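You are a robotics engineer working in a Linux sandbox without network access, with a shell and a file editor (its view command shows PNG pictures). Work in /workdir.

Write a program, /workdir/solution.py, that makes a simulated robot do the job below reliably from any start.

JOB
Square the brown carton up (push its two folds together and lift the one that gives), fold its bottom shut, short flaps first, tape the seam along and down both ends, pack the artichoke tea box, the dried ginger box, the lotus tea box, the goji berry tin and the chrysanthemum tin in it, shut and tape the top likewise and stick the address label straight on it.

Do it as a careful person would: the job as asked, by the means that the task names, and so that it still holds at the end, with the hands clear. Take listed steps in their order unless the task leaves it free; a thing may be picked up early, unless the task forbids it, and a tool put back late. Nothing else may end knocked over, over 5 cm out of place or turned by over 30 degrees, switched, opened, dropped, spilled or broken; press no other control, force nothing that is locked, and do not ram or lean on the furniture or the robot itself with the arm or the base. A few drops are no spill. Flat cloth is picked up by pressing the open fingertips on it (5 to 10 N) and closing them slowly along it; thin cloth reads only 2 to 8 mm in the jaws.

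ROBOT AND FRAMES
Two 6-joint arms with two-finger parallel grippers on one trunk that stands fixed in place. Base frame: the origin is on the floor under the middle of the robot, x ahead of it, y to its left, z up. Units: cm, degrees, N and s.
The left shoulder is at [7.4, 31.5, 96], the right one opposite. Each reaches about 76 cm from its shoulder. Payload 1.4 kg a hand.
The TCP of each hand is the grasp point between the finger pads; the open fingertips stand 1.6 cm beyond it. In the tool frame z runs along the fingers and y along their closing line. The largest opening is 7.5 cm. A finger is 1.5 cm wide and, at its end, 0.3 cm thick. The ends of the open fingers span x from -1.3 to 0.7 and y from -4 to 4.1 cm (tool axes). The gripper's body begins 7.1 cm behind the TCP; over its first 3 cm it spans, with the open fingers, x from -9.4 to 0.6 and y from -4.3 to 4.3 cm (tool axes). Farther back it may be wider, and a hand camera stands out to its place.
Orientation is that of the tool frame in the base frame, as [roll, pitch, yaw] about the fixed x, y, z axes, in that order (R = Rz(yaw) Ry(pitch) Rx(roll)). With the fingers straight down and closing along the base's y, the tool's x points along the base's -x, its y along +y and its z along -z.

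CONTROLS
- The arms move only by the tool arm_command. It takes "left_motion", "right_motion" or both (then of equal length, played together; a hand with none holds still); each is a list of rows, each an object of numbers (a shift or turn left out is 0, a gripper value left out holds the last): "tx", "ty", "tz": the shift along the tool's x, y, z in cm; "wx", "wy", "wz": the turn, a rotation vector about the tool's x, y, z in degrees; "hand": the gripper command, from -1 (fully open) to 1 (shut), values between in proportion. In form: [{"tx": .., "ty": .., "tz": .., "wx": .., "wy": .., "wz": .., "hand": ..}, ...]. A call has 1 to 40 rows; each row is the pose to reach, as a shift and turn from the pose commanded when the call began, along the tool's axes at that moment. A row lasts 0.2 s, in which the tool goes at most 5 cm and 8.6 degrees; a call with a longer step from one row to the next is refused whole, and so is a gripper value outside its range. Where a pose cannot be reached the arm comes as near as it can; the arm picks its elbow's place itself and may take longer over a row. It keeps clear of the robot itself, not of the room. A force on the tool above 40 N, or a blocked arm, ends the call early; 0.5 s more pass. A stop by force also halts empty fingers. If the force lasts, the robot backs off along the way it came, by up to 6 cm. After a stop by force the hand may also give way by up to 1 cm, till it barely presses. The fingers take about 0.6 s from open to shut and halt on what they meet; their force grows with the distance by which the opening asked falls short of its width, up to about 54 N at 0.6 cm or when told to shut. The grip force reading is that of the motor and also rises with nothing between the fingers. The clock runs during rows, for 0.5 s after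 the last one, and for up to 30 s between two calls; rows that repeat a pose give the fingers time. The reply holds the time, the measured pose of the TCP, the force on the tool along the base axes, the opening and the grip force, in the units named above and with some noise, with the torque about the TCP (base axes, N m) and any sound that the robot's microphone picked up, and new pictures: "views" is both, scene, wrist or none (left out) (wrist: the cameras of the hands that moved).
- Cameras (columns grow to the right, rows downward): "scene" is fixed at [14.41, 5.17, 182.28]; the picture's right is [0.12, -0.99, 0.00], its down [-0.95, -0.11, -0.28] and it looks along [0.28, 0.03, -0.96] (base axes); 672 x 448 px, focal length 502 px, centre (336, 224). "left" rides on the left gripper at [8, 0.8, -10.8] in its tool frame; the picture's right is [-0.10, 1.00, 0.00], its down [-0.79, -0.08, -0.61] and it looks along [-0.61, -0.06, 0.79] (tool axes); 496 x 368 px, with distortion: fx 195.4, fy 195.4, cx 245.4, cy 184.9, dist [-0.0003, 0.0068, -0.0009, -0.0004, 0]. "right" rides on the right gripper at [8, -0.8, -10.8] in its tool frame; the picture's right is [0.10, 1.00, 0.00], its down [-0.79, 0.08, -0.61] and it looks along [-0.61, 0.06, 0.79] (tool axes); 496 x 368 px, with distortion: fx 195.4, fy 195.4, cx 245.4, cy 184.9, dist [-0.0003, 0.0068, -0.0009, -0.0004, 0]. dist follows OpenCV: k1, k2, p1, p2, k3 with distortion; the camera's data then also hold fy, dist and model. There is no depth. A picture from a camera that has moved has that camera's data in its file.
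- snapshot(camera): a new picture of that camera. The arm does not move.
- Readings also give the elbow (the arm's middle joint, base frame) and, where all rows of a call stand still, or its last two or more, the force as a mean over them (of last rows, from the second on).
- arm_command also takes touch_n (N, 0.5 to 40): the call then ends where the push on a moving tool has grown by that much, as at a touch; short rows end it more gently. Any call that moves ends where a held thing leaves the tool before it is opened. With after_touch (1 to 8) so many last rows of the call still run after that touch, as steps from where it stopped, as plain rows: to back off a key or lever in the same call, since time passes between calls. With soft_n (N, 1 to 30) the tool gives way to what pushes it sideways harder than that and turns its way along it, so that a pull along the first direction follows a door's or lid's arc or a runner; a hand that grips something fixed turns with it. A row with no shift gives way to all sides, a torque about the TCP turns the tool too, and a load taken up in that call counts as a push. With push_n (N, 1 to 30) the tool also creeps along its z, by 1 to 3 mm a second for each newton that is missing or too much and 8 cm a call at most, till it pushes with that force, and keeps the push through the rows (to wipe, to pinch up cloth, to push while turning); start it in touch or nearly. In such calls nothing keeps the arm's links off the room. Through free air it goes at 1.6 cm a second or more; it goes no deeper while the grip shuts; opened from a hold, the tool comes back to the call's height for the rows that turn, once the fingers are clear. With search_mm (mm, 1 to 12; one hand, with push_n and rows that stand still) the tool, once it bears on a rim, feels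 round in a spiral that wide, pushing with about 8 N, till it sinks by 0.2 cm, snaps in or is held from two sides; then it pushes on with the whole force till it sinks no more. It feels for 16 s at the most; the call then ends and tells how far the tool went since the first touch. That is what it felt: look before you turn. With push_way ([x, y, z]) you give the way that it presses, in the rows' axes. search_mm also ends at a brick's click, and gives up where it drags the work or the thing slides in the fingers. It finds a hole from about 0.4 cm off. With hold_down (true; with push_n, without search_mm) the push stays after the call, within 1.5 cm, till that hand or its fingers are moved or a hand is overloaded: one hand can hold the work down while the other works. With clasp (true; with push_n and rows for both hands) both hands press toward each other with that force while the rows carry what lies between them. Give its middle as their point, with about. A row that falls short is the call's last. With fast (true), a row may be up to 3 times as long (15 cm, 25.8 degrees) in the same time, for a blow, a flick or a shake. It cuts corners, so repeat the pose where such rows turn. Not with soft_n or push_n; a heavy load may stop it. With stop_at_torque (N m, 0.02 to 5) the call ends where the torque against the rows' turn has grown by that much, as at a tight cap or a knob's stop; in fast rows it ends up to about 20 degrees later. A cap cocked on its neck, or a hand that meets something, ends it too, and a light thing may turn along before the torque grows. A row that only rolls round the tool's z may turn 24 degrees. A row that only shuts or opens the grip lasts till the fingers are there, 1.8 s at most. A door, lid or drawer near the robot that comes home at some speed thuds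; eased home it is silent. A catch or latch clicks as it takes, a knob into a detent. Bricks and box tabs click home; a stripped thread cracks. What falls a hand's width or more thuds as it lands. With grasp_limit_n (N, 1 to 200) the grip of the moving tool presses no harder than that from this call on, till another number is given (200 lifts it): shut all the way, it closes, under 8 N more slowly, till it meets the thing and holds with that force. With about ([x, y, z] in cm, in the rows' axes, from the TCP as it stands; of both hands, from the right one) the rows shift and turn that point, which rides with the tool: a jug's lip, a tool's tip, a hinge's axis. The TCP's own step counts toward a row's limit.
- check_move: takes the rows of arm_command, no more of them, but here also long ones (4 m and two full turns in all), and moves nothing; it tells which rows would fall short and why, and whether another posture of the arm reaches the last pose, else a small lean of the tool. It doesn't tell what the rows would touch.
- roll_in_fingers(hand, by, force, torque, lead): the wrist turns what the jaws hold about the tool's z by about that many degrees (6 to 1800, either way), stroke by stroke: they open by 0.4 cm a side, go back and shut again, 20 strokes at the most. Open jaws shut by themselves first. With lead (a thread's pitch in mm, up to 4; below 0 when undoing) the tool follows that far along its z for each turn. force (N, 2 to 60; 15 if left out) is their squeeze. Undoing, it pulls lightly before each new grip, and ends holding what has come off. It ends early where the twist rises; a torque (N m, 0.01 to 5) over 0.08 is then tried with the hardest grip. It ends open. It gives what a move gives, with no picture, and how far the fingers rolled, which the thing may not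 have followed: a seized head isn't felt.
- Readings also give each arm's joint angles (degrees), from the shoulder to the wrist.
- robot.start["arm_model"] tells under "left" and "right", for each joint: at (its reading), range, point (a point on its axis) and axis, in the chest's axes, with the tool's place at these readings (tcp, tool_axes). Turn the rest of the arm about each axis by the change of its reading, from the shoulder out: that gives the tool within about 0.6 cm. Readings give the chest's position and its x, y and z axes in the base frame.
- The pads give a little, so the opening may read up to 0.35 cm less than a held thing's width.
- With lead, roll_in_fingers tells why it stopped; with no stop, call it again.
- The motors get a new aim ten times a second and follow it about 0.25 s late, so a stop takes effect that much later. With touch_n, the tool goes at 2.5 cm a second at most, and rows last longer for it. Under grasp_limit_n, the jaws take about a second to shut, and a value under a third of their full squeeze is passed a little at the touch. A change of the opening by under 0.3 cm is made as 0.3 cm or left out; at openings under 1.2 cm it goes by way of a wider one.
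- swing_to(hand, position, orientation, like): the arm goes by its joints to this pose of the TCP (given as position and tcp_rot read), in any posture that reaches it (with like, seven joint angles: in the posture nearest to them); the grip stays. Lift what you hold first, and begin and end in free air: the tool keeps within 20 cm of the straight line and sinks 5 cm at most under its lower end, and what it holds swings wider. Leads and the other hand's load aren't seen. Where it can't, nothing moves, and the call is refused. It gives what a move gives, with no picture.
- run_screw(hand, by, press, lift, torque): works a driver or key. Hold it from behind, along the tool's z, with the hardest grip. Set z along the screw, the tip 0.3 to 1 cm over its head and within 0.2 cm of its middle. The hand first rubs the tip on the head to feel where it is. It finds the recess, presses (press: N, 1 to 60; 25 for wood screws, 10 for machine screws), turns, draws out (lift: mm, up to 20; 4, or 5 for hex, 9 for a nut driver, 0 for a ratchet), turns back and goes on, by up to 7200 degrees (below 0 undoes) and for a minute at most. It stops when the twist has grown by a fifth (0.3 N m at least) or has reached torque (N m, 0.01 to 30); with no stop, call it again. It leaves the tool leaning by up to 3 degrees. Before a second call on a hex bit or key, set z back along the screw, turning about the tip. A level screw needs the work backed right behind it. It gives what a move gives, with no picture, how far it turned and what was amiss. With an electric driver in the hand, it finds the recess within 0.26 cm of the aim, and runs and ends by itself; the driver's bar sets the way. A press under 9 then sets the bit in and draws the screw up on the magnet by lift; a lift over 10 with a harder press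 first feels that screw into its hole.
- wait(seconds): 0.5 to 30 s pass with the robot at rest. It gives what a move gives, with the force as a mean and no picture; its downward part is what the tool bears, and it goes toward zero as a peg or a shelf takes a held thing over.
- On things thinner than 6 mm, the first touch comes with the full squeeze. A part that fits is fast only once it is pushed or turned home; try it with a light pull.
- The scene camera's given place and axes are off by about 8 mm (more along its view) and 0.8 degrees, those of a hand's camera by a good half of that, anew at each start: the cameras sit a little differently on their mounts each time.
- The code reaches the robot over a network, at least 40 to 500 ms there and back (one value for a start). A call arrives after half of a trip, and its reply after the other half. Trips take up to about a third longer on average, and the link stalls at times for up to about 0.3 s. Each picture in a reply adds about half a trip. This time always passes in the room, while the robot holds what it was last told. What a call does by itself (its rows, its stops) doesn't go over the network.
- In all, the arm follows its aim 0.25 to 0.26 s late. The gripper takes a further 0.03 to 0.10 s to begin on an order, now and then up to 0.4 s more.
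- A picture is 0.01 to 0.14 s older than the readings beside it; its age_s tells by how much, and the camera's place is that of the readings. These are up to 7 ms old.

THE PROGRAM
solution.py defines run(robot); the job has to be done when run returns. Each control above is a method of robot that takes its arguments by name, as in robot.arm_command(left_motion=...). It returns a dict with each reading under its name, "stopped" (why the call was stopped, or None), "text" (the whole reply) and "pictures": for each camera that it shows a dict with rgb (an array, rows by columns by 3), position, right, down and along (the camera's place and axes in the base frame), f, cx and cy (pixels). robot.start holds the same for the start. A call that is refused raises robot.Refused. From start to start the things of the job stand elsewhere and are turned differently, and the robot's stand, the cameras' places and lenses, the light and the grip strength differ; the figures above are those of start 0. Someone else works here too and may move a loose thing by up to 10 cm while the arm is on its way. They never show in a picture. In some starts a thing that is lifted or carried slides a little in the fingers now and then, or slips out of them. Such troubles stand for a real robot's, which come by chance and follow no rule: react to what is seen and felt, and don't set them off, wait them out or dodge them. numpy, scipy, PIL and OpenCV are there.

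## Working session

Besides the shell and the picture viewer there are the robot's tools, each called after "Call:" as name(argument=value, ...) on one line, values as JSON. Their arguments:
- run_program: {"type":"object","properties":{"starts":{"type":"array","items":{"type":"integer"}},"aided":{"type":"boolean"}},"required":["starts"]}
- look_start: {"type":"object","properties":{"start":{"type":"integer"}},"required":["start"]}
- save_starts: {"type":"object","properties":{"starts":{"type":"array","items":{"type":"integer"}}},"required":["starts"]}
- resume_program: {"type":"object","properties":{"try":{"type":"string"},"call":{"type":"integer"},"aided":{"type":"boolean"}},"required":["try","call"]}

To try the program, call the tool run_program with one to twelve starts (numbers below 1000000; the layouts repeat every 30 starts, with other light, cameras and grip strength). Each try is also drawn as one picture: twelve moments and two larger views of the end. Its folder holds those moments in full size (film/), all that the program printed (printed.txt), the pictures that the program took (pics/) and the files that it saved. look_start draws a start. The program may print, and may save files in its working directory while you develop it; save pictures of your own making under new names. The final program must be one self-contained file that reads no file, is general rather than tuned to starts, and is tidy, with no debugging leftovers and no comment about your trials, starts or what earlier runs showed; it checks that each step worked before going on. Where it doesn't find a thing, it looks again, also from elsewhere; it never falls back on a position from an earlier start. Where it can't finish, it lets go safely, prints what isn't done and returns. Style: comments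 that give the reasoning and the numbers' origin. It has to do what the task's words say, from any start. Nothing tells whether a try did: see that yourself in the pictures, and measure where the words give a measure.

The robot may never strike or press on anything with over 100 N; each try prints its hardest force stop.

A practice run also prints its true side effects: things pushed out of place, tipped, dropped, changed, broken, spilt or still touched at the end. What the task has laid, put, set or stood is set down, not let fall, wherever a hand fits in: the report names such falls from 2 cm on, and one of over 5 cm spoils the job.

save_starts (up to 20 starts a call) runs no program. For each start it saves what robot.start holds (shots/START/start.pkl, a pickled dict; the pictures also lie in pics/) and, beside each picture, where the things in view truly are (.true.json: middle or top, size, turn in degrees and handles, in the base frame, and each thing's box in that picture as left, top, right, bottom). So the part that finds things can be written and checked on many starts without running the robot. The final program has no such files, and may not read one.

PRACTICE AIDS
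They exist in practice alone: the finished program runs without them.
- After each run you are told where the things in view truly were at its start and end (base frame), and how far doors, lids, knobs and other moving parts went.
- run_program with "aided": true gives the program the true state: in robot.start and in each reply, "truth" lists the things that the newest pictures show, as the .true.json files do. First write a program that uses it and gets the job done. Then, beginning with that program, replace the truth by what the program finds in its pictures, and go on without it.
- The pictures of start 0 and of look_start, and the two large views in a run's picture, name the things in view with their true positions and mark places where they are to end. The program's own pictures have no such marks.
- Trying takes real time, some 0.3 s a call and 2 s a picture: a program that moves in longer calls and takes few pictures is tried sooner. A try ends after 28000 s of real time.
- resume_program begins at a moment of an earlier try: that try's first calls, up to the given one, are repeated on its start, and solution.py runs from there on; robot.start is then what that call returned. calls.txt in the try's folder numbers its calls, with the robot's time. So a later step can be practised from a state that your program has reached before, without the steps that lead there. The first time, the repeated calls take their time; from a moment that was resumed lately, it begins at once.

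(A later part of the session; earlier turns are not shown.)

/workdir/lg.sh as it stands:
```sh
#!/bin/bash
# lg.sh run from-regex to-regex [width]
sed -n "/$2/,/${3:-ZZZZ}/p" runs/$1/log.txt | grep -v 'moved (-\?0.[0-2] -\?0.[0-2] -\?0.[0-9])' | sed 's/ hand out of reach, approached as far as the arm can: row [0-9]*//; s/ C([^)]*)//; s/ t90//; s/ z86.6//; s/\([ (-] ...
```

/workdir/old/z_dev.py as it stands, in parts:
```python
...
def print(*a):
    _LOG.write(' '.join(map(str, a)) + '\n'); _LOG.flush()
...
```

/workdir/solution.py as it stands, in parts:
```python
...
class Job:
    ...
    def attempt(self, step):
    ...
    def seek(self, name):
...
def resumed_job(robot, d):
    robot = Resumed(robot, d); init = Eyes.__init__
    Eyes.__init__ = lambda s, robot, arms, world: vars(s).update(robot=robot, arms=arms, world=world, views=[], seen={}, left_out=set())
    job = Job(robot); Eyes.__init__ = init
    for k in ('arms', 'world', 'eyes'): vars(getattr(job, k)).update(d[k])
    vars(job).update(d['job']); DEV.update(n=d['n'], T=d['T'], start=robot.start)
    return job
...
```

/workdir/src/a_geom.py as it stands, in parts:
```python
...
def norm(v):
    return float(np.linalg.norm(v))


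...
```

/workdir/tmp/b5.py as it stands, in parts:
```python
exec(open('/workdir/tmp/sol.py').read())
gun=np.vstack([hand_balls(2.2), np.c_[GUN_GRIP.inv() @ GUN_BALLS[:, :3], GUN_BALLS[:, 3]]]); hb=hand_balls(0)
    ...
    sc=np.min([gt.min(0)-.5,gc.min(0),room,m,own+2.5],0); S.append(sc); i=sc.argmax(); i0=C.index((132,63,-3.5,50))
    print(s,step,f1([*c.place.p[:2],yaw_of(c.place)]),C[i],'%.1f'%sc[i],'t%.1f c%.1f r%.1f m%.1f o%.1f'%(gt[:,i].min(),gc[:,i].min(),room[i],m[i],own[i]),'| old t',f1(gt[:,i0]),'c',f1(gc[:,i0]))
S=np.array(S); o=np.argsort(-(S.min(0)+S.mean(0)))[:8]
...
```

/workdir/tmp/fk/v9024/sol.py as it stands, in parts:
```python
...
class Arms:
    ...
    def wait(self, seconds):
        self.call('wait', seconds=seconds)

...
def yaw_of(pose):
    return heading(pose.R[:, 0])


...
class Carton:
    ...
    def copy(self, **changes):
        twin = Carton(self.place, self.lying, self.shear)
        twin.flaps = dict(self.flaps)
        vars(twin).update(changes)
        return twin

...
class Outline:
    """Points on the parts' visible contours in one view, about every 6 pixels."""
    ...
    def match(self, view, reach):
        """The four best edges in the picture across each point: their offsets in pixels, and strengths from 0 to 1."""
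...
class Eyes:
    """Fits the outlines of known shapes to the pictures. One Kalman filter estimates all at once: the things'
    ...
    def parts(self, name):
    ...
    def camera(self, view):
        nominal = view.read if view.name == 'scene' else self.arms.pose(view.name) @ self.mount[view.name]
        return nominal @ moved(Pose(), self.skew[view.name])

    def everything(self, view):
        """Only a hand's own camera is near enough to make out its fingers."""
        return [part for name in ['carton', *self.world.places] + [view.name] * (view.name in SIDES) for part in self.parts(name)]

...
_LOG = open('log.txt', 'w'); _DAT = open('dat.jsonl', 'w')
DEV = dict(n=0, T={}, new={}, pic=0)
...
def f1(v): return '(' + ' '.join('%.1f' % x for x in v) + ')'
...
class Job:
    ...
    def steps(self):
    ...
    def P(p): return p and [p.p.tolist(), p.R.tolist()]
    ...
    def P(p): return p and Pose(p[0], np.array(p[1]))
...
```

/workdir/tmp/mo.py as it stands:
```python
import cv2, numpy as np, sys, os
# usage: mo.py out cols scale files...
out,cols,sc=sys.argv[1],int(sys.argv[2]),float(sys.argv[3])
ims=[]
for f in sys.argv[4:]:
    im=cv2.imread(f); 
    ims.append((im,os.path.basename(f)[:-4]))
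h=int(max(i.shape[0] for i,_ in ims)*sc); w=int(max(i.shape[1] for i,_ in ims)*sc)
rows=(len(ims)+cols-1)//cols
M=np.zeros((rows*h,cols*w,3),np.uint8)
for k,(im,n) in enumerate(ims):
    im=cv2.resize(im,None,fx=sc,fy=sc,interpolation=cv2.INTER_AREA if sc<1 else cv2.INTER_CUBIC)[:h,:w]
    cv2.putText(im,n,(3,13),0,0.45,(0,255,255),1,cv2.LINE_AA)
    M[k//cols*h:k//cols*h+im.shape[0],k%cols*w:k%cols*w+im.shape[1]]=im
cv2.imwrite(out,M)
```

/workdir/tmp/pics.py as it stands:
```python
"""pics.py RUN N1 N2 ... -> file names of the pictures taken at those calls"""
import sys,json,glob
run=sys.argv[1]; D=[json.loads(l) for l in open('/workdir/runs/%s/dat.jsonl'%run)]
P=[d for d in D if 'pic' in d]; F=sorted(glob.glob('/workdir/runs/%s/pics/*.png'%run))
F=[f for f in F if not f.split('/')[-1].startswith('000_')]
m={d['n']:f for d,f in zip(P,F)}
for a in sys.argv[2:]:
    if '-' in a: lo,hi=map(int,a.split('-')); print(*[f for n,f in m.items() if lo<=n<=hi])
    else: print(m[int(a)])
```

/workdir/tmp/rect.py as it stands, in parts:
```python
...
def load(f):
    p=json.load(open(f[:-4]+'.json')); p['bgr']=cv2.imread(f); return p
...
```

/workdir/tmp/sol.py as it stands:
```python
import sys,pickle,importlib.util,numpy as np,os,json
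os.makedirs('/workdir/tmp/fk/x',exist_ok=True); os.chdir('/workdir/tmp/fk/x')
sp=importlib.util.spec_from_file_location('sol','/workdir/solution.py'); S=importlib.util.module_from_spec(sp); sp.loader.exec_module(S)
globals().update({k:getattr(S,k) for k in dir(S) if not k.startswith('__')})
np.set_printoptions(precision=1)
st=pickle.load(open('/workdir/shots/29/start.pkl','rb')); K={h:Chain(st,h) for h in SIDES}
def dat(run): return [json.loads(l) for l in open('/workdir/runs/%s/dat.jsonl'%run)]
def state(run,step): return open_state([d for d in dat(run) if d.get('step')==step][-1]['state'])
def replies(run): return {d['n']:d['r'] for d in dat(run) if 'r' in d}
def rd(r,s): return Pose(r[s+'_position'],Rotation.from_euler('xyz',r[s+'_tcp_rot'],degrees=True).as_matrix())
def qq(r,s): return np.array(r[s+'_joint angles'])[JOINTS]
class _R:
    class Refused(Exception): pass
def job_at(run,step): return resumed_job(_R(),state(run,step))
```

```bash
cd /workdir; sed -i 's/^C=.*/C=[(yaw,pitch,y,spin) for yaw in (124,128,132,136) for pitch in (63,68,72,76) for y in (-9.5,-8,-3.5) for spin in (50,75,90)]/; s/^    print(s,step/    if 0: print(s,step/' tmp/b5.py; python3 tmp/b5.py; ./lg.sh 031_start18 '== 4' 'taped\|held up' 200;  ./lg.sh 031_start19 '== 4' 'ZZZ' 200; grep -h "see tape g" runs/031_start*/log.txt | grep -v slid | cut -c1-100
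```

```text
(128, 76, -9.5, 75) 2.0 2.7
(128, 72, -9.5, 75) 1.7 2.5
(132, 68, -9.5, 75) 1.4 2.7
(132, 76, -9.5, 50) 1.4 2.6
(132, 72, -9.5, 50) 1.4 2.5
(132, 72, -9.5, 75) 1.1 2.7
(128, 76, -8, 75) 1.3 2.5
(132, 68, -9.5, 90) 1.3 2.4
== 4 taping the bottom: call 116, clock 196, cpu 22.0
119  see tape g q0.77/158 0/2 (39.4 15.0 76.9 -89.2) D(-2.6 1.6 .0 -10.8)
TROUBLE the tape gun is not between the fingers
130  see carton q0.75/278  (46.5 .9 -37.6) sh88 f[83,90,51,90] D(-.5 0 -.4) bbf=53 fbf=53
134  see carton q0.58/307 0/2 (46.6 .9 -38.4) sh88 f[85,90,54,90] D(-.6 -.1 .4) bbf=53 fbf=53
135 near90 |l(-.4 .3 -.3) |r(-.3 .0 .2) w3.20 D(.1 .1 1.4) bbf=52 6.5
141  see carton q0.80/341  (47.1 .6 -37.1) sh88 f[90,90,50,90] D(-.5 0 .1) bbf=51
142 far90 |l(-.1 -.2 .3) |r(-.2 -.1 .2) w3.20 D(-.7 -.1 .1)  6.5
146  see carton q0.88/277  (47.0 .7 -37.2) sh89 f[90,90,90,90] D(-.6 0 .2) 
149  see tape g q0.82/139  (40.1 14.9 76.9 -100.0) D(-2.0 1.7 .0 -9.0)
152  see tape g q0.92/151  (38.8 16.1 76.9 -108.5) D(-.7 .5 .0 -.5)
159  see carton q0.90/176  (47.1 .6 -37.3) sh89 f[90,90,90,90] D(-.7 -.1 .3) 
162  see tape g q0.68/73  slid(.1 -.1 .2 -.6 .4 -.3)
   >> 163  heard: rip
163 roller |l(-.1 .1 -.9) w2.19 |r(.1 .2 .4) w3.20 D(-.7 -.1 .4)  (-.6 2.2 1.1)
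   >> 164  heard: rip, rip, snap
168  see carton q0.87/200  (47.2 .8 -37.7) sh89 f[90,90,90,90] D(-.7 -.2 .7) 
172  see carton q0.74/232  (47.1 .7 -37.4) sh89 f[90,90,90,90] D(-.6 0 .4) 
175  see tape g q0.42/95 0/2 slid(0 -.1 .1 -.5 -1.7 -.2)
   >> 177  left (row 8: the arm would meet the other arm; short by 2.5 cm and .0 degrees)
TROUBLE an arm was held up
== 4 taping the bottom: call 116, clock 169, cpu 23.6
119  see tape g q0.83/180  (34.3 16.0 76.9 -90.3) D(-3.0 1.9 .0 -8.7)
   >> 121 stopped in row 1 (left hand): the force on the tool passed its limit at 40 N (the readings are from after the stop); the commanded pose is now the measured one
TROUBLE the tape gun is not between the fingers
132  see carton q0.64/331  (43.5 1.5 -41.9) sh88 f[90,90,51,90] D(-1.1 .2 1.9) rbf=88 bbf=53 fbf=53 lbf=88
136  see carton q0.49/316 1/2 (43.6 1.4 -42.7) sh88 f[93,90,53,90] D(-1.3 .2 2.7) rbf=88 bbf=53 fbf=53 lbf=88
TROUBLE the carton is not as expected
144  see carton q0.65/335  (43.5 1.4 -41.7) sh89 f[90,90,51,90] D(-1.2 .3 1.7) rbf=88 bbf=53 fbf=53 lbf=88
148  see carton q0.49/313 1/2 (43.7 1.4 -43.1) sh88 f[92,90,53,90] D(-1.3 .1 3.1) rbf=88 bbf=53 fbf=53 lbf=88
TROUBLE the carton is not as expected
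GAVE UP the carton is not as expected clock 209
5  see tape g q0.85/154  (35.4 19.9 76.9 -90.2) D(-1.0 0.0 0.0 0.2)
119  see tape g q0.95/170  (34.5 19.9 76.9 -91.0) D(-0.3 0.2 0.0 -0.0)
5  see tape g q0.92/167  (30.2 20.1 76.9 -90.0) D(-0.8 -0.2 0.0 -0.0)
139  see tape g q0.95/194  (29.9 19.6 76.9 -90.9) D(-0.5 0.3 0.0 0.9)
417  see tape g q0.96/191  (28.7 20.7 76.9 -94.8) D(-0.6 0.4 0.0 0.8)
5  see tape g q0.88/140  (24.8 20.1 76.9 -89.9) D(-0.4 -0.2 0.0 -0.1)
139  see tape g q0.94/164  (24.7 20.1 76.9 -90.2) D(-0.3 -0.2 0.0 0.2)
5  see tape g q0.83/173  (29.8 11.4 76.9 -88.9) D(-0.4 -0.2 0.0 -1.1)
150  see tape g q0.94/166  (29.5 11.6 76.9 -89.6) D(-0.2 -0.2 0.0 -0.4)
420  see tape g q0.85/170  (30.5 13.6 76.9 -84.4) D(-3.1 2.1 0.0 -20.6)
423  see tape g q0.81/164 1/2 (34.9 12.7 76.9 -63.0) D(-7.5 3.1 0.0 -42.0)
427  see tape g q0.83/158 1/2 (27.1 16.0 76.9 -104.5) D(0.3 -0.3 0.0 -0.5)
430  see tape g q0.95/170  (27.1 16.0 76.9 -104.3) D(0.4 -0.2 0.0 -0.7)
468  see tape g q0.96/168  (27.9 16.1 76.9 -104.7) D(0.5 -0.3 0.0 -0.3)
5  see tape g q0.89/173  (40.1 15.4 76.9 -90.2) D(-0.7 -0.5 0.0 0.2)
119  see tape g q0.77/158 0/2 (39.4 15.0 76.9 -89.2) D(-2.6 1.6 0.0 -10.8)
149  see tape g q0.82/139  (40.1 14.9 76.9 -100.0) D(-2.0 1.7 0.0 -9.0)
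152  see tape g q0.92/151  (38.8 16.1 76.9 -108.5) D(-0.7 0.5 0.0 -0.5)
5  see tape g q0.89/171  (35.0 16.0 76.9 -91.0) D(-1.3 0.2 0.0 -0.0)
119  see tape g q0.83/180  (34.3 16.0 76.9 -90.3) D(-3.0 1.9 0.0 -8.7)
5  see tape g q0.85/168  (29.3 15.1 76.9 -89.2) D(0.1 -0.2 0.0 -0.8)
120  see tape g q0.95/176  (28.5 15.8 76.9 -87.6) D(0.9 -0.8 0.0 -2.4)
5  see tape g q0.84/130  (25.2 20.0 76.9 -90.3) D(-0.8 -0.1 0.0 0.3)
149  see tape g q0.94/168  (24.9 20.0 76.9 -90.4) D(-0.5 -0.0 0.0 0.4)
398  see tape g q0.95/167  (25.2 20.6 76.9 -90.5) D(-0.5 -0.0 0.0 0.5)
5  see tape g q0.89/170  (34.8 15.2 76.9 -89.9) D(-0.4 -0.3 0.0 -0.1)
119  see tape g q0.83/187  (34.0 14.9 76.9 -88.2) D(-1.3 1.4 0.0 -7.8)
379  see tape g q0.63/247 1/2 (25.5 34.9 76.9 179.5) D(-0.2 -10.6 0.0 55.5)
383  see tape g q0.91/175 1/2 (25.2 23.9 76.9 -125.8) D(0.1 0.5 0.0 0.8)
386  see tape g q0.95/190  (25.2 24.0 76.9 -126.0) D(0.1 0.4 0.0 1.0)
435  see tape g q0.95/184  (25.8 24.3 76.9 -126.0) D(0.0 0.4 0.0 1.0)
5  see tape g q0.80/132  (35.0 14.8 76.9 -90.3) D(-0.6 0.1 0.0 0.3)
119  see tape g q0.97/143  (32.9 15.7 76.9 -94.0) D(0.3 0.1 0.0 -0.0)
5  see tape g q0.88/123  (25.5 14.9 76.9 -89.7) D(-1.1 0.0 0.0 -0.3)
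149  see tape g q0.93/144  (25.6 14.8 76.9 -90.8) D(-1.2 0.1 0.0 0.8)
429  see tape g q0.94/138  (25.1 15.4 76.9 -91.9) D(-1.2 0.2 0.0 0.9)
5  see tape g q0.89/148  (23.5 14.8 76.9 -90.4) D(0.3 0.1 0.0 1.4)
119  see tape g q0.93/158  (23.0 14.8 76.9 -89.5) D(0.8 0.2 0.0 0.5)
361  see tape g q0.93/152  (23.5 15.8 76.9 -89.2) D(1.1 0.0 0.0 1.2)
```

```bash
cd /workdir; cat > tmp/mv.py <<'E'
"""mv.py RUN_PREFIX name : calls at which a thing truly moved"""
import sys,json,glob,numpy as np
for d in sorted(glob.glob('/workdir/runs/%s*'%sys.argv[1])):
    last=None; o=[]; step=0
    for l in open(d+'/dat.jsonl'):
        x=json.loads(l); step=x.get('step',step)
        for t in x.get('r',{}).get('truth',[]):
            if t['name']==sys.argv[2]:
                v=np.r_[t['centre'],t['yaw']/5]
                if last is not None and np.linalg.norm(v-last[1])>.35 and v[2]<float(sys.argv[3]) and last[1][2]<float(sys.argv[3]): o.append('s%d:%d-%d(%.1f,%.1f,%.0f)'%(step,last[0],x['n'],*(v-last[1])[:2],5*(v-last[1])[3]))
                last=x['n'],v
    print(d.split('start')[1],*o)
E
python3 tmp/mv.py 031 'red tape gun' 77.2; python3 tmp/mv.py 031 'carton leaflet' 99 | tr '\n' ' '; python3 tmp/mv.py 031 'label feeder' 99| tr '\n' ' '; python3 tmp/mv.py 031 'herb order board' 99| tr '\n' ' '; sed -n '40,56p' runs/031_start18/calls.txt | cut -c1-80; ./lg.sh 031_start18 '== 2' '== 3'; python3 tmp/mo.py /workdir/tmp/a.png 3 0.8 $(python3 tmp/pics.py 031_start18 41-43) $(python3 tmp/pics.py 031_start18 118-119)
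```

```text
0 s7:192-206(-0.6,1.1,-17)
1 s7:212-226(-0.2,0.3,-5)
13
17 s4:151-152(0.5,-0.1,-1) s6:189-222(0.0,0.1,-2) s7:223-237(-0.8,2.1,-11)
18 s4:18-117(-0.2,0.7,-10) s4:119-120(1.2,-0.5,-6) s4:120-121(0.9,-0.4,2) s4:121-122(1.1,-0.5,-5) s7:225-239(-0.9,0.7,-17)
19 s4:6-117(-0.4,0.8,-8) s4:119-120(1.2,-0.6,-3) s4:120-121(0.8,-0.5,2)
2
21
24 s4:6-117(-0.3,0.8,-6) s7:160-201(-1.5,2.7,-39)
26 s4:6-117(-0.2,0.6,-4) s7:158-206(-0.4,1.6,-15)
4 s7:217-231(-0.2,0.4,-1)
7
0 1 13 17 18 19 2 21 24 26 4 7 0 1 13 17 18 19 2 21 24 26 4 7 0 1 13 17 18 19 2 21 24 26 4 7 40 74.8 s arm_command
41 75.2 s snapshot
42 75.6 s snapshot
43 76.0 s snapshot
44 78.8 s arm_command
45 80.3 s arm_command
46 81.9 s arm_command
47 86.5 s arm_command
48 89.9 s arm_command
49 91.5 s arm_command
50 92.9 s arm_command
51 93.2 s snapshot
52 93.6 s snapshot
53 94.0 s snapshot
54 96.4 s wait
55 99.6 s arm_command
56 99.8 s snapshot
== 2 standing it bottom up: call 39, clock 70, cpu 10.7
place (45.5 0 -41.4) ease 1.1
43  see carton q0.77/306  (46.5 -10.1 -14.0) sh92 f[2,0,-2,2] D(-.4 0 .0) t0 
46 pinch |r(.3 .1 .9) w0.28 D(-.9 .3 -2.0) t5 bbf=-22
47 hang |r(-.1 -.3 -.2) w0.28 D(-18.3 17.0 -28.0) t75 bbf=-12
48 down |r(-.7 .4 .6) w0.28 D(-10.4 13.2 -27.0) 
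53  see carton q0.71/370  (45.8 .1 -39.3) sh88 f[-1,1,-4,2] D(-.6 .1 .3) bbf=-5
== 3 folding the bottom shut: call 54, clock 96, cpu 13.5
```

View /workdir/tmp/a.png

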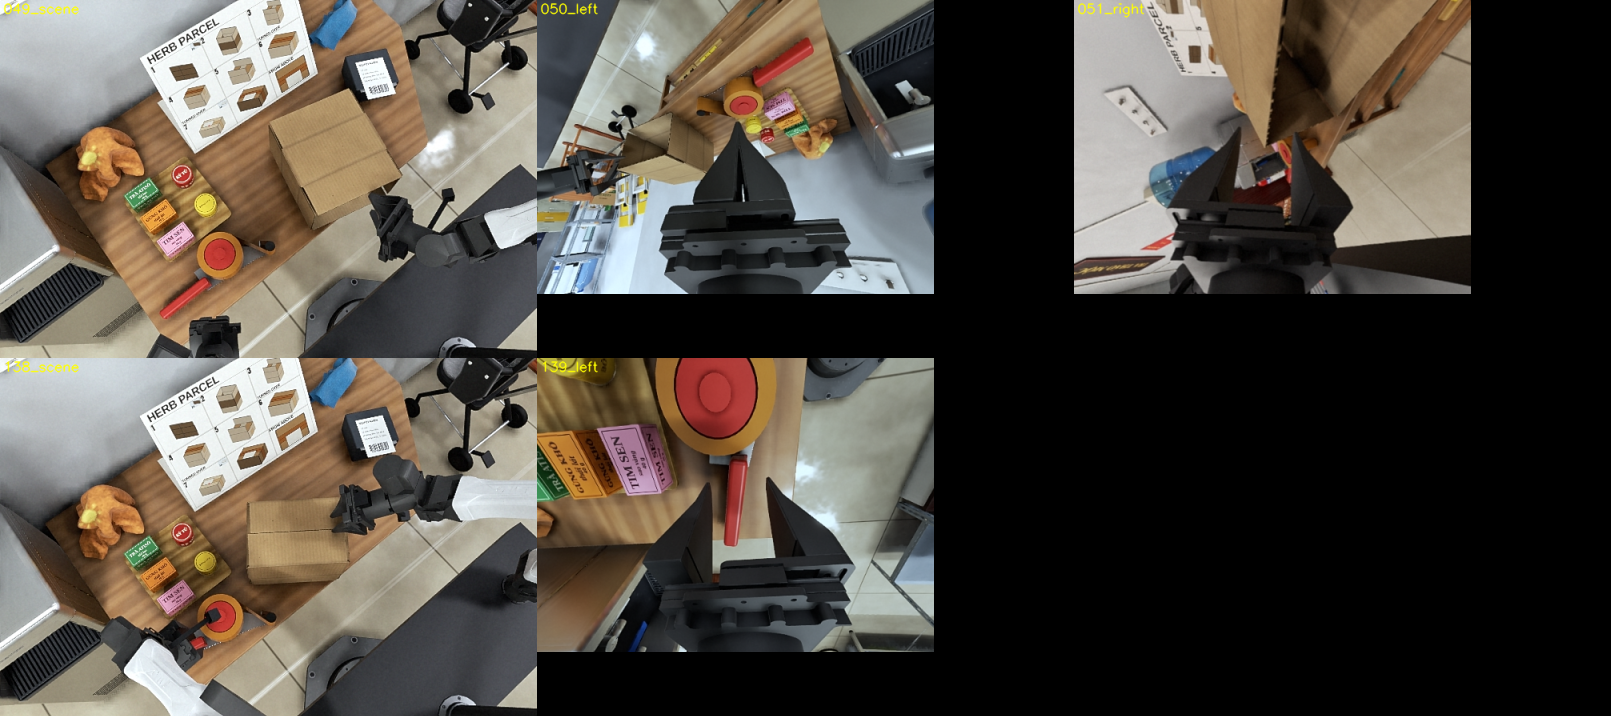

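```bash
cd /workdir; for s in 0 1 13 17 18 21 24 26 4 7; do echo "$s: $(./lg.sh 031_start$s '== 2' '== 3' | grep -E "place|hang|down|see" | tail -4 | sed 's/^[0-9]* *//; s/see carton//; s/w0.2[0-9]//; s/f\[.*\]//' | tr '\n' ';')";  echo "    $(./lg.sh 031_start$s '== 6' '== 7' | grep -E "place|hang|down|see|>>" | sed 's/^[0-9]* *//; s/see carton//; s/w0.2[0-9]//; s/f\[.*\]//' | tr '\n' ';')"; done | cut -c1-330
```

```text
0:  q0.70/312  (46.8 -4.1 -16.2) sh92  D(-.3 .1 .2) t0 ;hang |r(0 -.1 -.2)  D(-19.6 10.9 -23.8) t75 bbf=-12;down |r(-.9 .4 .8)  D(-11.5 7.9 -23.8) ; q0.66/374  (44.1 1.7 -39.4) sh90  D(-.3 .0 .4) bbf=-5;
    place (42.9 4.4 -37.4) ease 2.7; q0.71/267  (51.5 -3.9 -21.4) sh89  D(-.1 .1 .4) t180 ;hang |r(.1 -.1 -.4)  D(-13.7 4.8 -16.6) t105 ftf=-12;down |r(-.8 .5 .8)  D(-3.9 2.9 -15.6) ; q0.72/279  (42.8 4.6 -36.0) sh90  D(-.3 .1 -1.0) ftf=-7;
1:  q0.73/341  (43.4 1.3 -24.5) sh91  D(-.3 .3 .5) t0 ;hang |r(.1 -.3 -.3)  D(-16.3 4.4 -13.5) t78 bbf=-9;down |r(-.9 .1 .4)  D(-7.4 2.2 -12.5) ; q0.64/393  (43.7 1.4 -37.3) sh89  D(-.5 .3 1.3) ;
    place (40.9 2.2 -36.1) ease 1.2; q0.75/283  (51.1 -3.9 -18.9) sh91  D(-.3 .7 .9) t180 ;hang |r(-.1 -.3 -.4)  D(-14.3 2.8 -16.1) t106 ftf=-12;down |r(-.6 .3 .7)  D(-4.4 .8 -15.1) ; q0.73/334  (41.0 2.2 -34.8) sh91  D(-.5 .3 .8) ftf=-5;
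13:  q0.72/306  (43.7 1.3 -.9) sh92  D(.0 -.1 .9) t0 ;hang |r(0 -.1 -.2)  D(-14.0 10.6 -39.1) t76 bbf=-11;down |r(-.7 .5 .3)  D(-6.7 5.0 -38.1) ; q0.67/394  (43.0 1.9 -37.5) sh89  D(-.1 0 .5) bbf=-6;
    place (41.8 4.0 -35.2) ease 2.1; q0.71/291  (47.7 -4.2 -13.0) sh91  D(.1 .1 .0) t180 ;hang |r(0 -.3 -.3)  D(-10.4 6.8 -23.0) t103 ftf=-9;down |r(-.5 .5 .8)  D(-.2 3.9 -21.0) ; q0.71/319  (42.0 4.0 -34.4) sh91  D(-.1 .1 .4) ftf=-5;
17:  q0.74/295  (45.1 -8.2 -10.1) sh92  D(-.1 -.4 1.1) t0 ;hang |r(0 -.3 -.2)  D(-16.7 14.4 -31.9) t75 bbf=-11;down |r(-1.3 .4 .7)  D(-10.0 9.8 -29.9) t93 ; q0.66/372  (43.4 -1.4 -38.8) sh90  D(-.2 -.3 .8) t93 ;
    place (43.1 -1.5 -42.3) ease 1.7; q0.69/266  (50.5 -6.5 -16.5) sh90  D(.1 -.5 .5) t180 ;hang |r(0 -.5 -.4)  D(-11.1 2.4 -26.5) t105 ftf=-11;down |r(-.6 .5 .6)  D(-1.5 -.9 -25.5) ; q0.74/323  (42.8 -1.7 -41.5) sh91  D(.3 .1 -.5) ftf=-6;
18:  q0.77/306  (46.5 -10.1 -14.0) sh92  D(-.4 0 .0) t0 ;hang |r(-.1 -.3 -.2)  D(-18.3 17.0 -28.0) t75 bbf=-12;down |r(-.7 .4 .6)  D(-10.4 13.2 -27.0) ; q0.71/370  (45.8 .1 -39.3) sh88  D(-.6 .1 .3) bbf=-5;
    place (45.7 -.1 -39.4) ease 1.3; q0.70/273  (52.9 -4.8 -17.4) sh90  D(-.4 .2 .4) t180 ;hang |r(-.2 -.3 0)  D(-11.3 2.7 -22.6) t104 ftf=-10;down |r(-.7 .6 .8)  D(-1.4 -.1 -20.6) ; q0.75/297  (45.7 -.4 -38.2) sh91  D(-.6 .3 .2) ftf=-5;
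21:  q0.72/334  (42.9 .3 3.5) sh92  D(-.3 -.1 .5) t0 ;hang |r(-.1 -.2 -.2)  D(-15.7 14.5 -37.5) t74 bbf=-12;down |r(-.6 .7 .8)  D(-8.4 9.6 -35.5) ; q0.69/434  (40.7 5.5 -31.6) sh90  D(-.3 -.3 -.4) bbf=-6;
    place (40.7 5.7 -31.4) ease 1.8; q0.76/299  (46.3 -1.0 -12.7) sh91  D(-.5 0 -.3) t180 ;hang |r(.0 -.2 -.4)  D(-9.7 5.9 -19.3) t106 ftf=-12;down |r(-.7 .6 .8)  D(.1 3.5 -18.3) ; q0.75/355  (40.9 6.2 -30.9) sh91  D(-.5 -.1 -.1) ftf=-5;
24:  q0.73/337  (45.8 -7.1 -21.5) sh91  D(.4 .5 .5) t0 ;hang |r(.1 -.3 -.2)  D(-20.6 13.0 -18.5) t74 bbf=-12;down |r(-.9 .3 .5)  D(-12.4 10.5 -17.5) ; q0.69/401  (43.6 2.2 -39.0) sh89  D(.1 .5 1.0) bbf=-5;
    place (42.9 3.9 -37.5) ease 2.7; q0.78/352  (40.9 -.7 -12.6) sh90  D(.4 .7 .6) t180 ;hang |r(.0 -.3 -.4)  D(-1.2 6.1 -24.4) t103 ftf=-10;down |r(-.7 .2 .5)  D(8.6 2.0 -23.4) ; q0.72/291  (43.2 3.6 -36.6) sh90  D(-.1 .6 .6) ;
26:  q0.70/266  (46.0 -5.9 -18.9) sh93  D(.4 .2 -.1) t0 ;hang |r(.0 -.2 -.3)  D(-19.8 12.8 -22.1) t75 bbf=-12;down |r(-.8 .3 .5)  D(-11.5 9.8 -20.1) ; q0.70/362  (43.7 2.0 -39.1) sh89  D(.2 .5 .1) bbf=-5;
    place (41.9 -.4 -40.6) ease 1.2; q0.71/266  (40.6 2.0 -26.0) sh91  D(.5 .3 0) t180 ;hang |r(.0 -.2 -.4)  D(.6 -1.2 -15.0) t105 ftf=-11;down |r(-.7 .2 .2)  D(10.7 -3.5 -14.0) ; q0.68/300  (42.0 -1.0 -39.2) sh91  D(.4 .5 .2) ;
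4:  q0.75/301  (43.8 -2.1 1.8) sh92  D(-.9 .1 1.2) t0 ;hang |r(-.1 -.3 -.4)  D(-13.2 14.1 -43.8) t77 bbf=-9;down |r(-.7 .7 .6)  D(-6.6 8.0 -42.8) ; q0.69/379  (43.6 .3 -40.6) sh91  D(-1.0 -.4 .6) bbf=-5;
    place (41.3 1.1 -35.3) ease 1.1; q0.68/260  (48.9 -4.7 -13.9) sh91  D(-1.1 .2 .9) t180 ;hang |r(-.1 -.2 -.3)  D(-12.2 4.2 -21.1) t106 ftf=-12;down |r(-.7 .5 .8)  D(-2.5 1.5 -20.1) ; q0.74/301  (41.4 1.2 -34.4) sh90  D(-1.1 -.2 .4) ftf=-6;
7:  q0.69/295  (41.8 -6.4 5.1) sh93  D(.8 .2 -.1) t0 ;hang |r(-.1 -.2 -.1)  D(-12.5 18.4 -40.1) t75 bbf=-12;down |r(-.6 .6 1.0)  D(-5.3 13.0 -38.1) ; q0.64/404  (41.1 1.8 -31.8) sh90  D(.4 .5 -.2) bbf=-5;
    place (40.5 2.1 -34.9) ease 1.1; q0.64/276  (46.3 -9.4 -10.4) sh89  D(.8 0 .4) t180 ;hang |r(.0 -.4 -.2)  D(-9.4 10.5 -25.6) t106 ftf=-12;down |r(-.6 .6 .9)  D(.2 7.2 -24.6) ; q0.66/326  (40.5 1.6 -33.3) sh90  D(.5 .8 -.7) ftf=-6;
```

```bash
cd /workdir; ./lg.sh 031_start2 '== 5' ZZZ 210 | head -32; for s in 0 7 ; do ./lg.sh 031_start$s '== 5' '== 6' 150 | grep -v "^==" ; done;  for s in 1 13 17 18 21 24 26 4; do ./lg.sh 031_start$s '== 5' '== 6' 150 | grep -E "lay[2468]|place|see" | sed -E 's/^[0-9]* *//; s/\|[lr]\([^)]*\)//g; s/see carton//; s/f\[.*\]//' | tr '\n' ';' | cut -c1-260; echo; done
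```

```text
== 5 laying it on its side: call 165, clock 290, cpu 36.2
place (51.1 -1.9 -17.6) ease 2.5
169  see carton q0.74/541  (45.3 2.9 -35.4) sh88 f[90,90,90,90] D(1.3 -1.0 -2.6) 
170 clasp |l(-.1 -.3 0) |r(-.1 .1 .1) D(1.9 -.8 .4) t91 
172 lay1 |l(-.2 -.4 -.5) |r(-.1 .0 -.1) D(2.0 -.9 1.4) t95 
174 lay2 |l(-.1 -.1 0) |r(.1 .2 .1) D(4.7 -3.2 4.4) t163 
176 lay3 |l(-.3 -3.7 1.6) |r(-.3 2.5 2.6) D(1.7 -7.8 -4.6) t180 
178 lay4 |l(-.1 -4.0 1.8) |r(-.5 2.4 2.3) D(1.7 -7.8 -4.6) t180 
180 lay5 |l(-.1 -4.1 1.9) |r(-.7 2.5 2.4) D(1.7 -7.8 -4.6) t180 
182 lay6 |l(0 -4.6 1.9) |r(-1.0 2.6 2.3) D(1.7 -7.8 -4.6) t180 
184 lay7 |l(.0 -4.9 1.9) |r(-1.2 2.8 2.4) D(1.7 -7.8 -4.6) t180 
186 lay8 |l(.1 -5.3 1.9) |r(-1.5 3.0 2.5) D(1.7 -7.8 -4.6) t180 
191  see carton q0.62/399 2/3 (33.4 4.0 -37.2) sh89 f[89,92,90,85] D(12.1 -1.5 -2.8) t180 
TROUBLE the carton has not tipped over
   >> 193 stopped in row 6 (left hand): the force on the tool passed its limit at 40 N (the readings are from after the stop); the commanded pose is now the measured one left (row 5: joint 4 at its end (1 is at
   >> 197 stopped in row 10 (left hand): the arm was blocked; the commanded pose is now the measured one
205  see carton q0.47/414 3/5 (33.3 4.0 -37.5) sh90 f[95,90,94,92] D(12.2 -1.4 -2.5) t180 
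   >> 206  right (row 3: joint 4 at its end (1 is at the shoulder); short by .5 cm and .0 degrees)
   >> 207  right (row 1: joint 4 at its end (1 is at the shoulder); short by 3.1 cm and 3.0 degrees)
   >> 208  left (row 2: joint 4 at its end (1 is at the shoulder); short by .5 cm and .0 degrees)
   >> 209  right (row 1: joint 4 at its end (1 is at the shoulder); short by .8 cm and .0 degrees)
   >> 212  right (row 1: joint 4 at its end (1 is at the shoulder); short by 3.3 cm and 3.0 degrees)
217  see carton q0.52/331 2/5 (33.3 4.0 -37.6) sh90 f[93,92,90,91] D(12.2 -1.3 -2.4) t180 
place (39.3 -1.0 -18.0) ease -4.1
   >> 218  right (row 1: joint 4 at its end (1 is at the shoulder); short by 1.9 cm and 3.0 degrees)
   >> 220  right (row 14: the arm would meet the robot's body; short by 1.7 cm and 1.0 degrees)
   >> 222  right (row 1: the arm would meet the robot's body; short by 1.1 cm and 1.0 degrees)
   >> 224  right (row 1: the arm would meet the robot's body; short by 1.9 cm and 4.0 degrees)
229  see carton q0.25/507 0/2 (31.8 5.2 -36.9) sh90 f[91,93,91,93] D(14.1 -1.5 -3.1) t180 
TROUBLE the carton is not as expected
239  see carton q0.47/403 1/5 (32.6 4.6 -43.5) sh94 f[96,92,93,92] D(13.2 .1 3.5) t180 
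   >> 240  left (row 4: joint 4 at its end (1 is at the shoulder); short by .5 cm and .0 degrees) right hand out of reach, approached as far as the arm can: row 4 (row 4: joint 4 at its end (1 is at the shoulde
place (51.2 -4.3 -18.0) ease 2.4
167  see carton q0.74/475  (45.1 .8 -40.7) sh89 f[90,90,90,90] D(-.1 .2 .7) 
168 clasp |l(0 -.2 -.1) |r(-.2 .2 .2) D(-.2 .0 -.3) 
170 lay1 |l(-.3 -.4 -.3) |r(-.2 0 -.4) D(-.2 -.1 .7) t94 
172 lay2 |l(.1 -.1 -.1) |r(-.4 .1 -.3) D(4.1 -1.3 5.7) t148 
174 lay3 |l(.3 .0 -.2) |r(-.4 -.1 .0) D(1.9 -2.8 19.7) t168 
176 lay4 |l(0 -.2 .2) |r(-.3 -.1 -.2) D(4.5 -1.8 20.7) t168 
178 lay5 |l(.1 -.2 .2) |r(-.3 -.1 -.3) D(7.2 -.6 20.7) t168 
180 lay6 |l(.0 -.2 .4) |r(-.2 -.1 -.3) D(10.4 .7 20.7) t169 
182 lay7 |l(.1 -.2 .4) |r(-.4 0 -.2) D(13.1 1.9 20.7) t172 
184 lay8 |l(.2 .2 .4) |r(-.8 .2 1.0) D(15.1 2.9 18.7) t180 
189  see carton q0.73/399  (51.5 -3.8 -21.5) sh89 f[3,3,-4,-1] D(-.1 0 .5) t180 
place (45.4 -9.3 -13.6) ease 1.8
167  see carton q0.77/459  (42.8 1.3 -30.4) sh88 f[90,90,90,90] D(.6 .5 .4) 
168 clasp |l(-.1 0 -.1) |r(-.1 -.1 -.1) D(.8 .5 1.4) 
170 lay1 |l(-.3 0 -.5) |r(-.1 -.2 -.4) D(1.2 .5 2.4) t95 
172 lay2 |l(.2 .3 -.3) |r(.1 .0 -.4) D(5.3 -3.5 5.4) t145 
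174 lay3 |l(-.1 .2 -.8) |r(.2 .2 .0) D(2.4 -9.0 19.4) t171 
176 lay4 |l(-.9 -.1 -.6) |r(.5 .3 -.1) D(4.9 -7.8 22.4) t170 
178 lay5 |l(-.9 -.4 -.7) |r(.8 .2 -.1) D(7.8 -6.9 23.4) t171 
180 lay6 |l(-1.2 -.5 -.7) |r(.8 .2 0) D(10.9 -5.9 24.4) t171 
182 lay7 |l(-.8 -.4 -.6) |r(.6 .2 .2) D(13.8 -5.4 22.4) t177 
184 lay8 |l(-.5 -.6 .3) |r(.8 0 .2) D(16.2 -5.0 21.4) t180 
189  see carton q0.68/358  (46.3 -9.5 -10.0) sh89 f[2,2,0,-4] D(.8 .0 .0) t180 
place (50.7 -4.0 -18.0) ease 2.6; q0.77/500  (44.6 1.0 -36.4) sh91  D(-.5 .5 1.4) ;lay2   D(3.6 -.6 6.4) t147 ;lay4   D(4.0 -1.2 18.4) t169 ;lay6   D(10.1 1.0 18.4) t170 ;lay8   D(14.8 2.9 18.4) t180 ; q0.80/419  (51.0 -3.9 -19.3) sh91  D(-.3 .8 1.3) t180 ;

place (47.6 -4.2 -12.9) ease 2.6; q0.79/541  (44.3 1.4 -37.2) sh90  D(.0 -.1 .2) ;lay2   D(3.2 -2.4 9.2) t159 ;lay4   D(2.6 -4.3 25.2) t169 ;lay6   D(8.3 -1.6 25.2) t171 ;lay8   D(13.1 .6 24.2) t180 ; q0.78/411  (47.6 -4.2 -13.5) sh91  D(.2 .1 .5) t180 ;

place (50.3 -7.0 -15.0) ease 2.2; q0.81/504  (45.4 -2.5 -37.7) sh89  D(.2 -.2 -.3) ;lay2   D(2.7 -1.9 6.7) t178 ;lay4   D(2.9 -2.4 22.7) t174 ;lay6   D(8.7 .0 22.7) t175 ;lay8   D(14.0 2.2 21.7) t180 ; q0.73/390  (50.5 -6.6 -16.5) sh89  D(.1 -.4 .5) t180 ;

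place (52.7 -5.2 -15.8) ease 2.6; q0.79/510  (47.2 .1 -39.3) sh88  D(-.6 -.1 .3) ;lay2   D(-.1 -2.3 8.3) t132 ;lay4   D(3.6 -2.5 23.3) t172 ;lay6   D(9.4 0 22.3) t173 ;lay8   D(14.2 2.4 22.3) t180 ; q0.71/402  (52.9 -4.7 -17.3) sh89  D(-.5 .1 .3) t180 ;

place (45.7 -.9 -14.9) ease 2.1; q0.81/533  (41.9 5.0 -32.1) sh89  D(-.4 -.2 .1) ;lay2   D(-.1 -2.3 8.1) t132 ;lay4   D(2.1 -3.9 20.1) t176 ;lay6   D(8.2 -1.6 22.1) t175 ;lay8   D(13.6 -.3 20.1) t180 ; q0.77/404  (46.2 -1.0 -12.8) sh90  D(-.4 0 -.2) t180 ;

place (51.7 -2.2 -18.0) ease 2.4; q0.71/472  (45.6 2.7 -39.1) sh90  D(-.1 .8 1.1) ;lay2   D(3.5 .1 9.1) t176 ;lay4   D(5.4 -1.3 27.1) t180 ;lay6   D(5.4 -1.3 27.1) t180 ;lay8   D(5.4 -1.3 27.1) t180 ; q0.76/368 1/2 (40.9 -.7 -12.4) sh90  D(.4 .7 .4) t180 ;

place (51.0 -3.1 -18.0) ease 2.5; q0.76/474  (45.0 1.9 -37.6) sh88  D(.4 .3 -.4) ;lay2   D(1.2 -.6 10.6) t128 ;lay4   D(4.5 -.9 11.6) t180 ;lay6   D(4.5 -.9 11.6) t180 ;lay8   D(4.5 -.9 11.6) t180 ; q0.79/328 1/2 (40.6 2.0 -25.3) sh90  D(.5 .3 -.7) t180 ;

place (48.6 -4.6 -14.5) ease 2.4; q0.75/455  (45.0 .9 -41.0) sh90  D(-1.0 -.5 1.0) ;lay2   D(2.7 -2.5 10.0) t155 ;lay4   D(1.7 -3.7 29.0) t170 ;lay6   D(7.4 -.8 29.0) t171 ;lay8   D(12.4 1.5 28.0) t180 ; q0.79/367  (48.9 -4.8 -14.0) sh90  D(-1.1 .2 1.0) t180 ;
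```

```bash
cd /workdir; ls runs/031_start18 | tr '\n' ' '; cp solution.py old/sol_031.py; cp -r src old/src_031; cat > tmp/rp.py <<'E'
"""replay: exec this after sol.py; job=replay(run,step,until) runs the job's code on the recorded replies until call number `until` is asked for"""
import glob,cv2
class Done(Exception): pass
class Replay:
    class Refused(Exception): pass
    def __init__(s,run,n,until):
        D=dat(run); s.R={d['n']:d for d in D if 'r' in d}; s.n=n; s.until=until
        F=[f for f in sorted(glob.glob('/workdir/runs/%s/pics/*.png'%run)) if not f.split('/')[-1].startswith('000_')]
        s.P={d['n']:f for d,f in zip([d for d in D if 'pic' in d],F)}
    def pic(s,n):
        c=json.load(open(s.P[n][:-4]+'.json')); c=dict(c.get('camera',c)); c['rgb']=cv2.imread(s.P[n])[...,::-1].copy(); return c
    def __getattr__(s,control):
        def call(**k):
            if s.n+1>=s.until: raise Done()
            s.n+=1; d=s.R[s.n]
            while d['control']!=control or control=='snapshot' and not s.P[s.n].endswith(k['camera']+'.png'):
                if control=='snapshot' and d['control']!='snapshot': print('replay: out of step at',s.n)
                if d['control']!='snapshot' and control!='snapshot': break
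                s.n+=1; d=s.R[s.n]
            DEV['n']=s.n-1
            r=dict(d['r'],text='\n'.join(d['extra'])); r.setdefault('stopped',None)
            if control=='snapshot': r['pictures']={k['camera']:s.pic(s.n)}
            return r
        return call
def replay(run,step,until,show=True):
    st=state(run,step); job=resumed_job(Replay(run,st['n'],until),st); S._LOG.seek(0); S._LOG.truncate()
    try:
        for name,f in job.steps()[step:]:
            job.attempt(f); job.arms.wait(.5)
    except Done: pass
    except Trouble as e: print('gave up',e)
    if show: print(open('log.txt').read())
    return job
def overlay(job,out='/workdir/tmp/a.png',only=None,scale=1.0):
    e=job.eyes; T=[]
    for v in e.views:
        im=np.clip(v.rgb-6,0,255).astype(np.uint8)[...,::-1].copy(); parts=e.everything(v); o=Outline(v,e.camera(v),parts); off,st=o.match(v,4)
        for p,k,s_,of in zip(o.pixels,o.part,st,off):
            if only is None or parts[k].owner in only: cv2.circle(im,tuple(int(x) for x in p.round()),1,(0,255,0) if (s_*np.exp(-(of/2.5)**2)).max()>.2 else (255,0,255),-1)
        T.append(cv2.resize(im,(int(im.shape[1]*448/im.shape[0]),448)))
    cv2.imwrite(out,cv2.resize(np.hstack(T),None,fx=scale,fy=scale,interpolation=cv2.INTER_AREA))
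E
cat > tmp/q.py <<'E'
exec(open('/workdir/tmp/sol.py').read()); exec(open('/workdir/tmp/rp.py').read())
fa=Eyes.fit_all
def fit_all(s,v):
    p=s.world.places['tape gun']; b=f1([*p.p,yaw_of(p)]); fa(s,v); p=s.world.places['tape gun']; print(b,'->',f1([*p.p,yaw_of(p)]),s.seen['tape gun'])
Eyes.fit_all=fit_all
j=replay('031_start18',4,120); overlay(j)
E
python3 tmp/q.py
```

```text
calls.txt dat.jsonl film film.png log.txt pics printed.txt solution.py (40.0 14.6 76.9 -90.4) -> (39.5 15.0 76.9 -89.1) (np.float64(125.81862476927424), np.float64(160.0))
(55.5 19.8 76.9 -0.4) -> (55.6 19.7 76.9 -0.5) (np.float64(120.50367978984565), np.float64(174.0))
119  see tape g q0.77/160 0/2 (39.5 15.0 76.9 -89.1) D(-2.6 1.6 0.0 -10.9)
```

View /workdir/tmp/a.png

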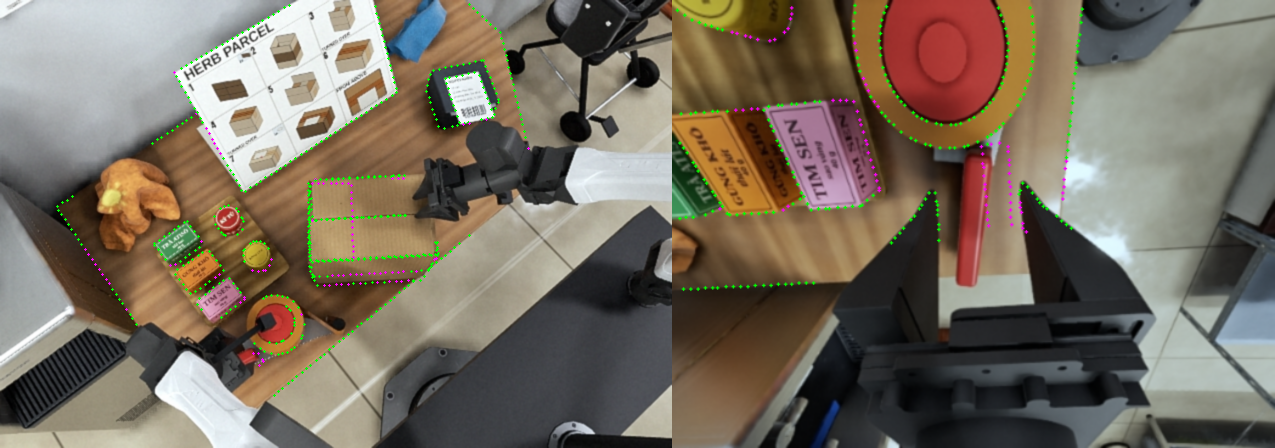

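```bash
cd /workdir; pk() { ./lg.sh 031_start$1 '== 7' '== 8' 190 | sed -E 's/ (ftf|btf|ltf|rtf)=-?[0-9]+//g; s/ t180//; s/see carton (q[.0-9]*)[^D]*/C \1 /; s/ sh[0-9]+ f\[[^]]*\]//; s/ (tea )?box| tin//g; s/ \(1 is at the shoulder\)//'; }; pk 7; pk 0 | tail -32
```

```text
== 7 packing: call 205, clock 354, cpu 40.7
grasp lotus [0 0] ease .8
209  see lotus  q0.74/60 0/2 (39.5 31.4 76.8 -89.4) D(.7 .1 .0 -.6)
211 grip |l(-.1 .0 .0) w4.50 D(.5 .8 -.5) (-16.7 24.8 2.8) y33 t0
216  C q0.64 D(.6 1.1 .6)
218 in |l(0 -.1 .1) w4.50 D(.6 1.1 .6) (4.1 6.4 8.0) y-0 t8
219 set |l(.3 -.2 .8) w4.50 D(.9 1.2 -.4) (4.5 6.4 3.3) y-0 t8
   >> 220  the left forearm leant on something, up to 8 N
223  see lotus  q0.29/16 0/2 (46.1 3.8 76.6 53.7) D(1.1 .6 .1 3.3)
223 out |l(-.3 .1 -.4) w5.39 D(1.3 1.4 -2.4) (4.1 6.3 2.7) y2 t0
grasp chrysanthemum [15  0] ease 1.7
227  see chrysa q0.82/33  (41.9 20.7 76.6 -6.0) D(.9 .0 .2 0)
229 grip |l(.0 .0 .1) w5.14 D(1.3 1.3 -2.3) (-9.0 17.2 2.8) y35 t0
234  C q0.64 D(.8 1.1 -.7)
236 in |l(.2 .1 .2) w5.14 D(.8 .9 -.7) (-2.4 -.3 7.8) y79 t6
237 set |l(.0 -.1 .3) w5.14 D(.6 .9 -.7) (-2.5 -.4 2.6) y80 t6
241  see chrysa q0.16/23 0/2 (37.1 2.7 76.7 53.7) D(1.2 .3 -.4 .0)
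241 out |l(.1 0 -.1) w6.13 D(0 .8 -.7) (-2.9 -.4 2.3) y80 t0
grasp dried ginger [180   0] ease 1.0
245  see dried  q0.79/62 0/2 (46.9 31.3 76.7 -90.6) D(.7 .2 .1 .6)
247 grip |l(0 .1 .1) w4.50 D(.1 .8 -.8) (-12.2 28.0 2.8) y36 t0
252  C q0.71 D(.7 .8 -.2)
254 in |l(0 0 .2) w4.50 D(.7 .8 -.2) (4.5 -5.4 8.2) y-0 t8
255 set |l(-.3 .0 .4) w4.50 D(.8 .8 -.2) (4.2 -5.4 3.0) y-0 t8
259  see dried  q0.07/14 1/2 (41.0 -5.7 76.7 75.1) D(-.4 .9 .0 -23.1)
259 out |l(-.3 -.4 -.1) w5.41 D(1.1 .7 .7) (4.3 -5.3 2.7) y-1 t0
grasp goji berry [300   0] ease 3.1
263  see goji b q0.50/50 0/2 (52.0 20.7 76.6 -6.0) D(.8 .0 .2 0)
265 grip |l(0 .0 .1) w5.10 D(1.0 .7 1.3) (-1.5 22.5 2.8) y37 t0
270  C q0.75 D(.7 .7 .5)
272 in |l(.2 -.2 .2) w5.10 D(.6 .8 -.5) (-2.3 -6.3 8.3) y-24 t6
273 set |l(.2 0 .7) w5.10 D(.7 .7 -.5) (-2.4 -6.1 3.5) y-24 t7
277  see goji b q0.82/23  (34.0 -1.5 76.5 53.5) D(.9 .1 .2 0)
277 out |l(.0 .1 -.4) w6.11 D(.1 .7 -1.6) (-2.8 -6.0 2.7) y-25 t0
grasp artichoke [10  0] ease 1.5
281  see artich q0.67/54 0/2 (54.2 31.4 76.6 -89.1) D(.8 .1 .2 -.9)
283 grip |l(0 .1 .1) w4.61 D(.2 .8 -2.1) (-5.5 32.6 2.8) y43 t0
288  C q0.64 D(.6 1.0 0)
290 in |l(.1 -.3 .1) w4.61 D(.6 1.0 0) (-2.8 6.8 8.4) y-3 t8
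291 set |l(0 -.1 .4) w4.61 D(.6 1.0 0) (-2.8 6.8 3.2) y-3 t8
295  see artich q0.70/20 0/2 (41.2 9.0 76.5 51.3) D(.6 .1 .2 -1.3)
295 out |l(-.1 0 -.2) w5.41 D(.2 1.0 1.2) (-3.1 6.8 2.7) y-2 t0
== 8 folding the top shut: call 296, clock 532, cpu 62.5
259 out |l(.1 0 .0) w5.42 D(.3 .5 1.2) (3.4 -5.2 2.7) y2 t0
grasp goji berry [15  0] ease 2.5
263  see goji b q0.46/44 0/2 (63.2 25.2 76.6 -6.0) D(-.3 .2 .2 0)
265 grip |l(.1 0 .4) w5.14 D(.3 .3 1.2) (3.5 29.4 2.8) y37 t0
270  C q0.38 D(1.0 .9 .6)
TROUBLE the carton is not as expected
282  C q0.62 D(0 .1 1.3)
grasp goji berry [15  0] ease 3.0
286  see goji b q0.53/43 1/2 (63.3 24.7 76.4 -6.0) D(-.6 0 .4 0)
288 grip |l(.1 .1 .3) w5.10 D(-.1 .0 1.3) (3.5 28.4 2.8) y36 t0
293  C q0.73 D(.4 0 -1.1)
295 in |l(.1 .1 .4) w5.10 D(.0 -.1 -3.1) (-3.2 -6.8 8.4) y79 t7
296 set |l(.1 .1 1.0) w5.10 D(-.1 -.2 -2.1) (-3.2 -6.7 3.7) y79 t7
300  see goji b q0.83/20  (35.7 1.0 76.6 55.1) D(.0 .1 .1 .0)
300 out |l(.2 -.2 -.3) w6.10 D(-.6 -.3 -2.3) (-3.6 -6.7 2.7) y79 t0
grasp artichoke [180 -20] ease 1.6
304  see artich q0.59/36 1/2 (64.2 40.9 76.5 -90.3) D(1.1 -4.8 .3 -.7)
grasp artichoke [160 -10] ease 2.5
307  see artich q0.36/55 0/2 (65.6 41.4 76.6 -88.9) D(-.3 -5.3 .2 -2.1)
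311  see artich q0.73/38 1/2 (65.8 36.1 76.5 -90.2) D(-.5 .0 .3 -.8)
grasp artichoke [180 -20] ease 1.4
314  see artich q0.56/47 1/2 (66.0 39.4 76.2 179.6) D(-.7 -3.3 .6 89.4)
grasp artichoke [180   0] ease 2.6
317  see artich q0.48/55 1/2 (66.7 37.2 75.9 83.9) D(-1.4 -1.1 .9 5.1)
TROUBLE the artichoke does not stay in place
324  C q0.75 D(-.3 0 .0)
grasp artichoke [-20 -10] ease .6
328  see artich q0.71/34 1/2 (66.6 37.7 75.7 90.2) D(-1.3 -1.6 1.1 -1.2)
330 grip |l(-.1 .5 .8) w4.72 D(-.3 0 0) (1.3 38.3 2.8) y40 t0
   >> 331  left (row 4: the arm can't take that pose from this posture; short by 1.6 cm and .0 degrees)
TROUBLE an arm was held up
GAVE UP an arm was held up clock 516
```

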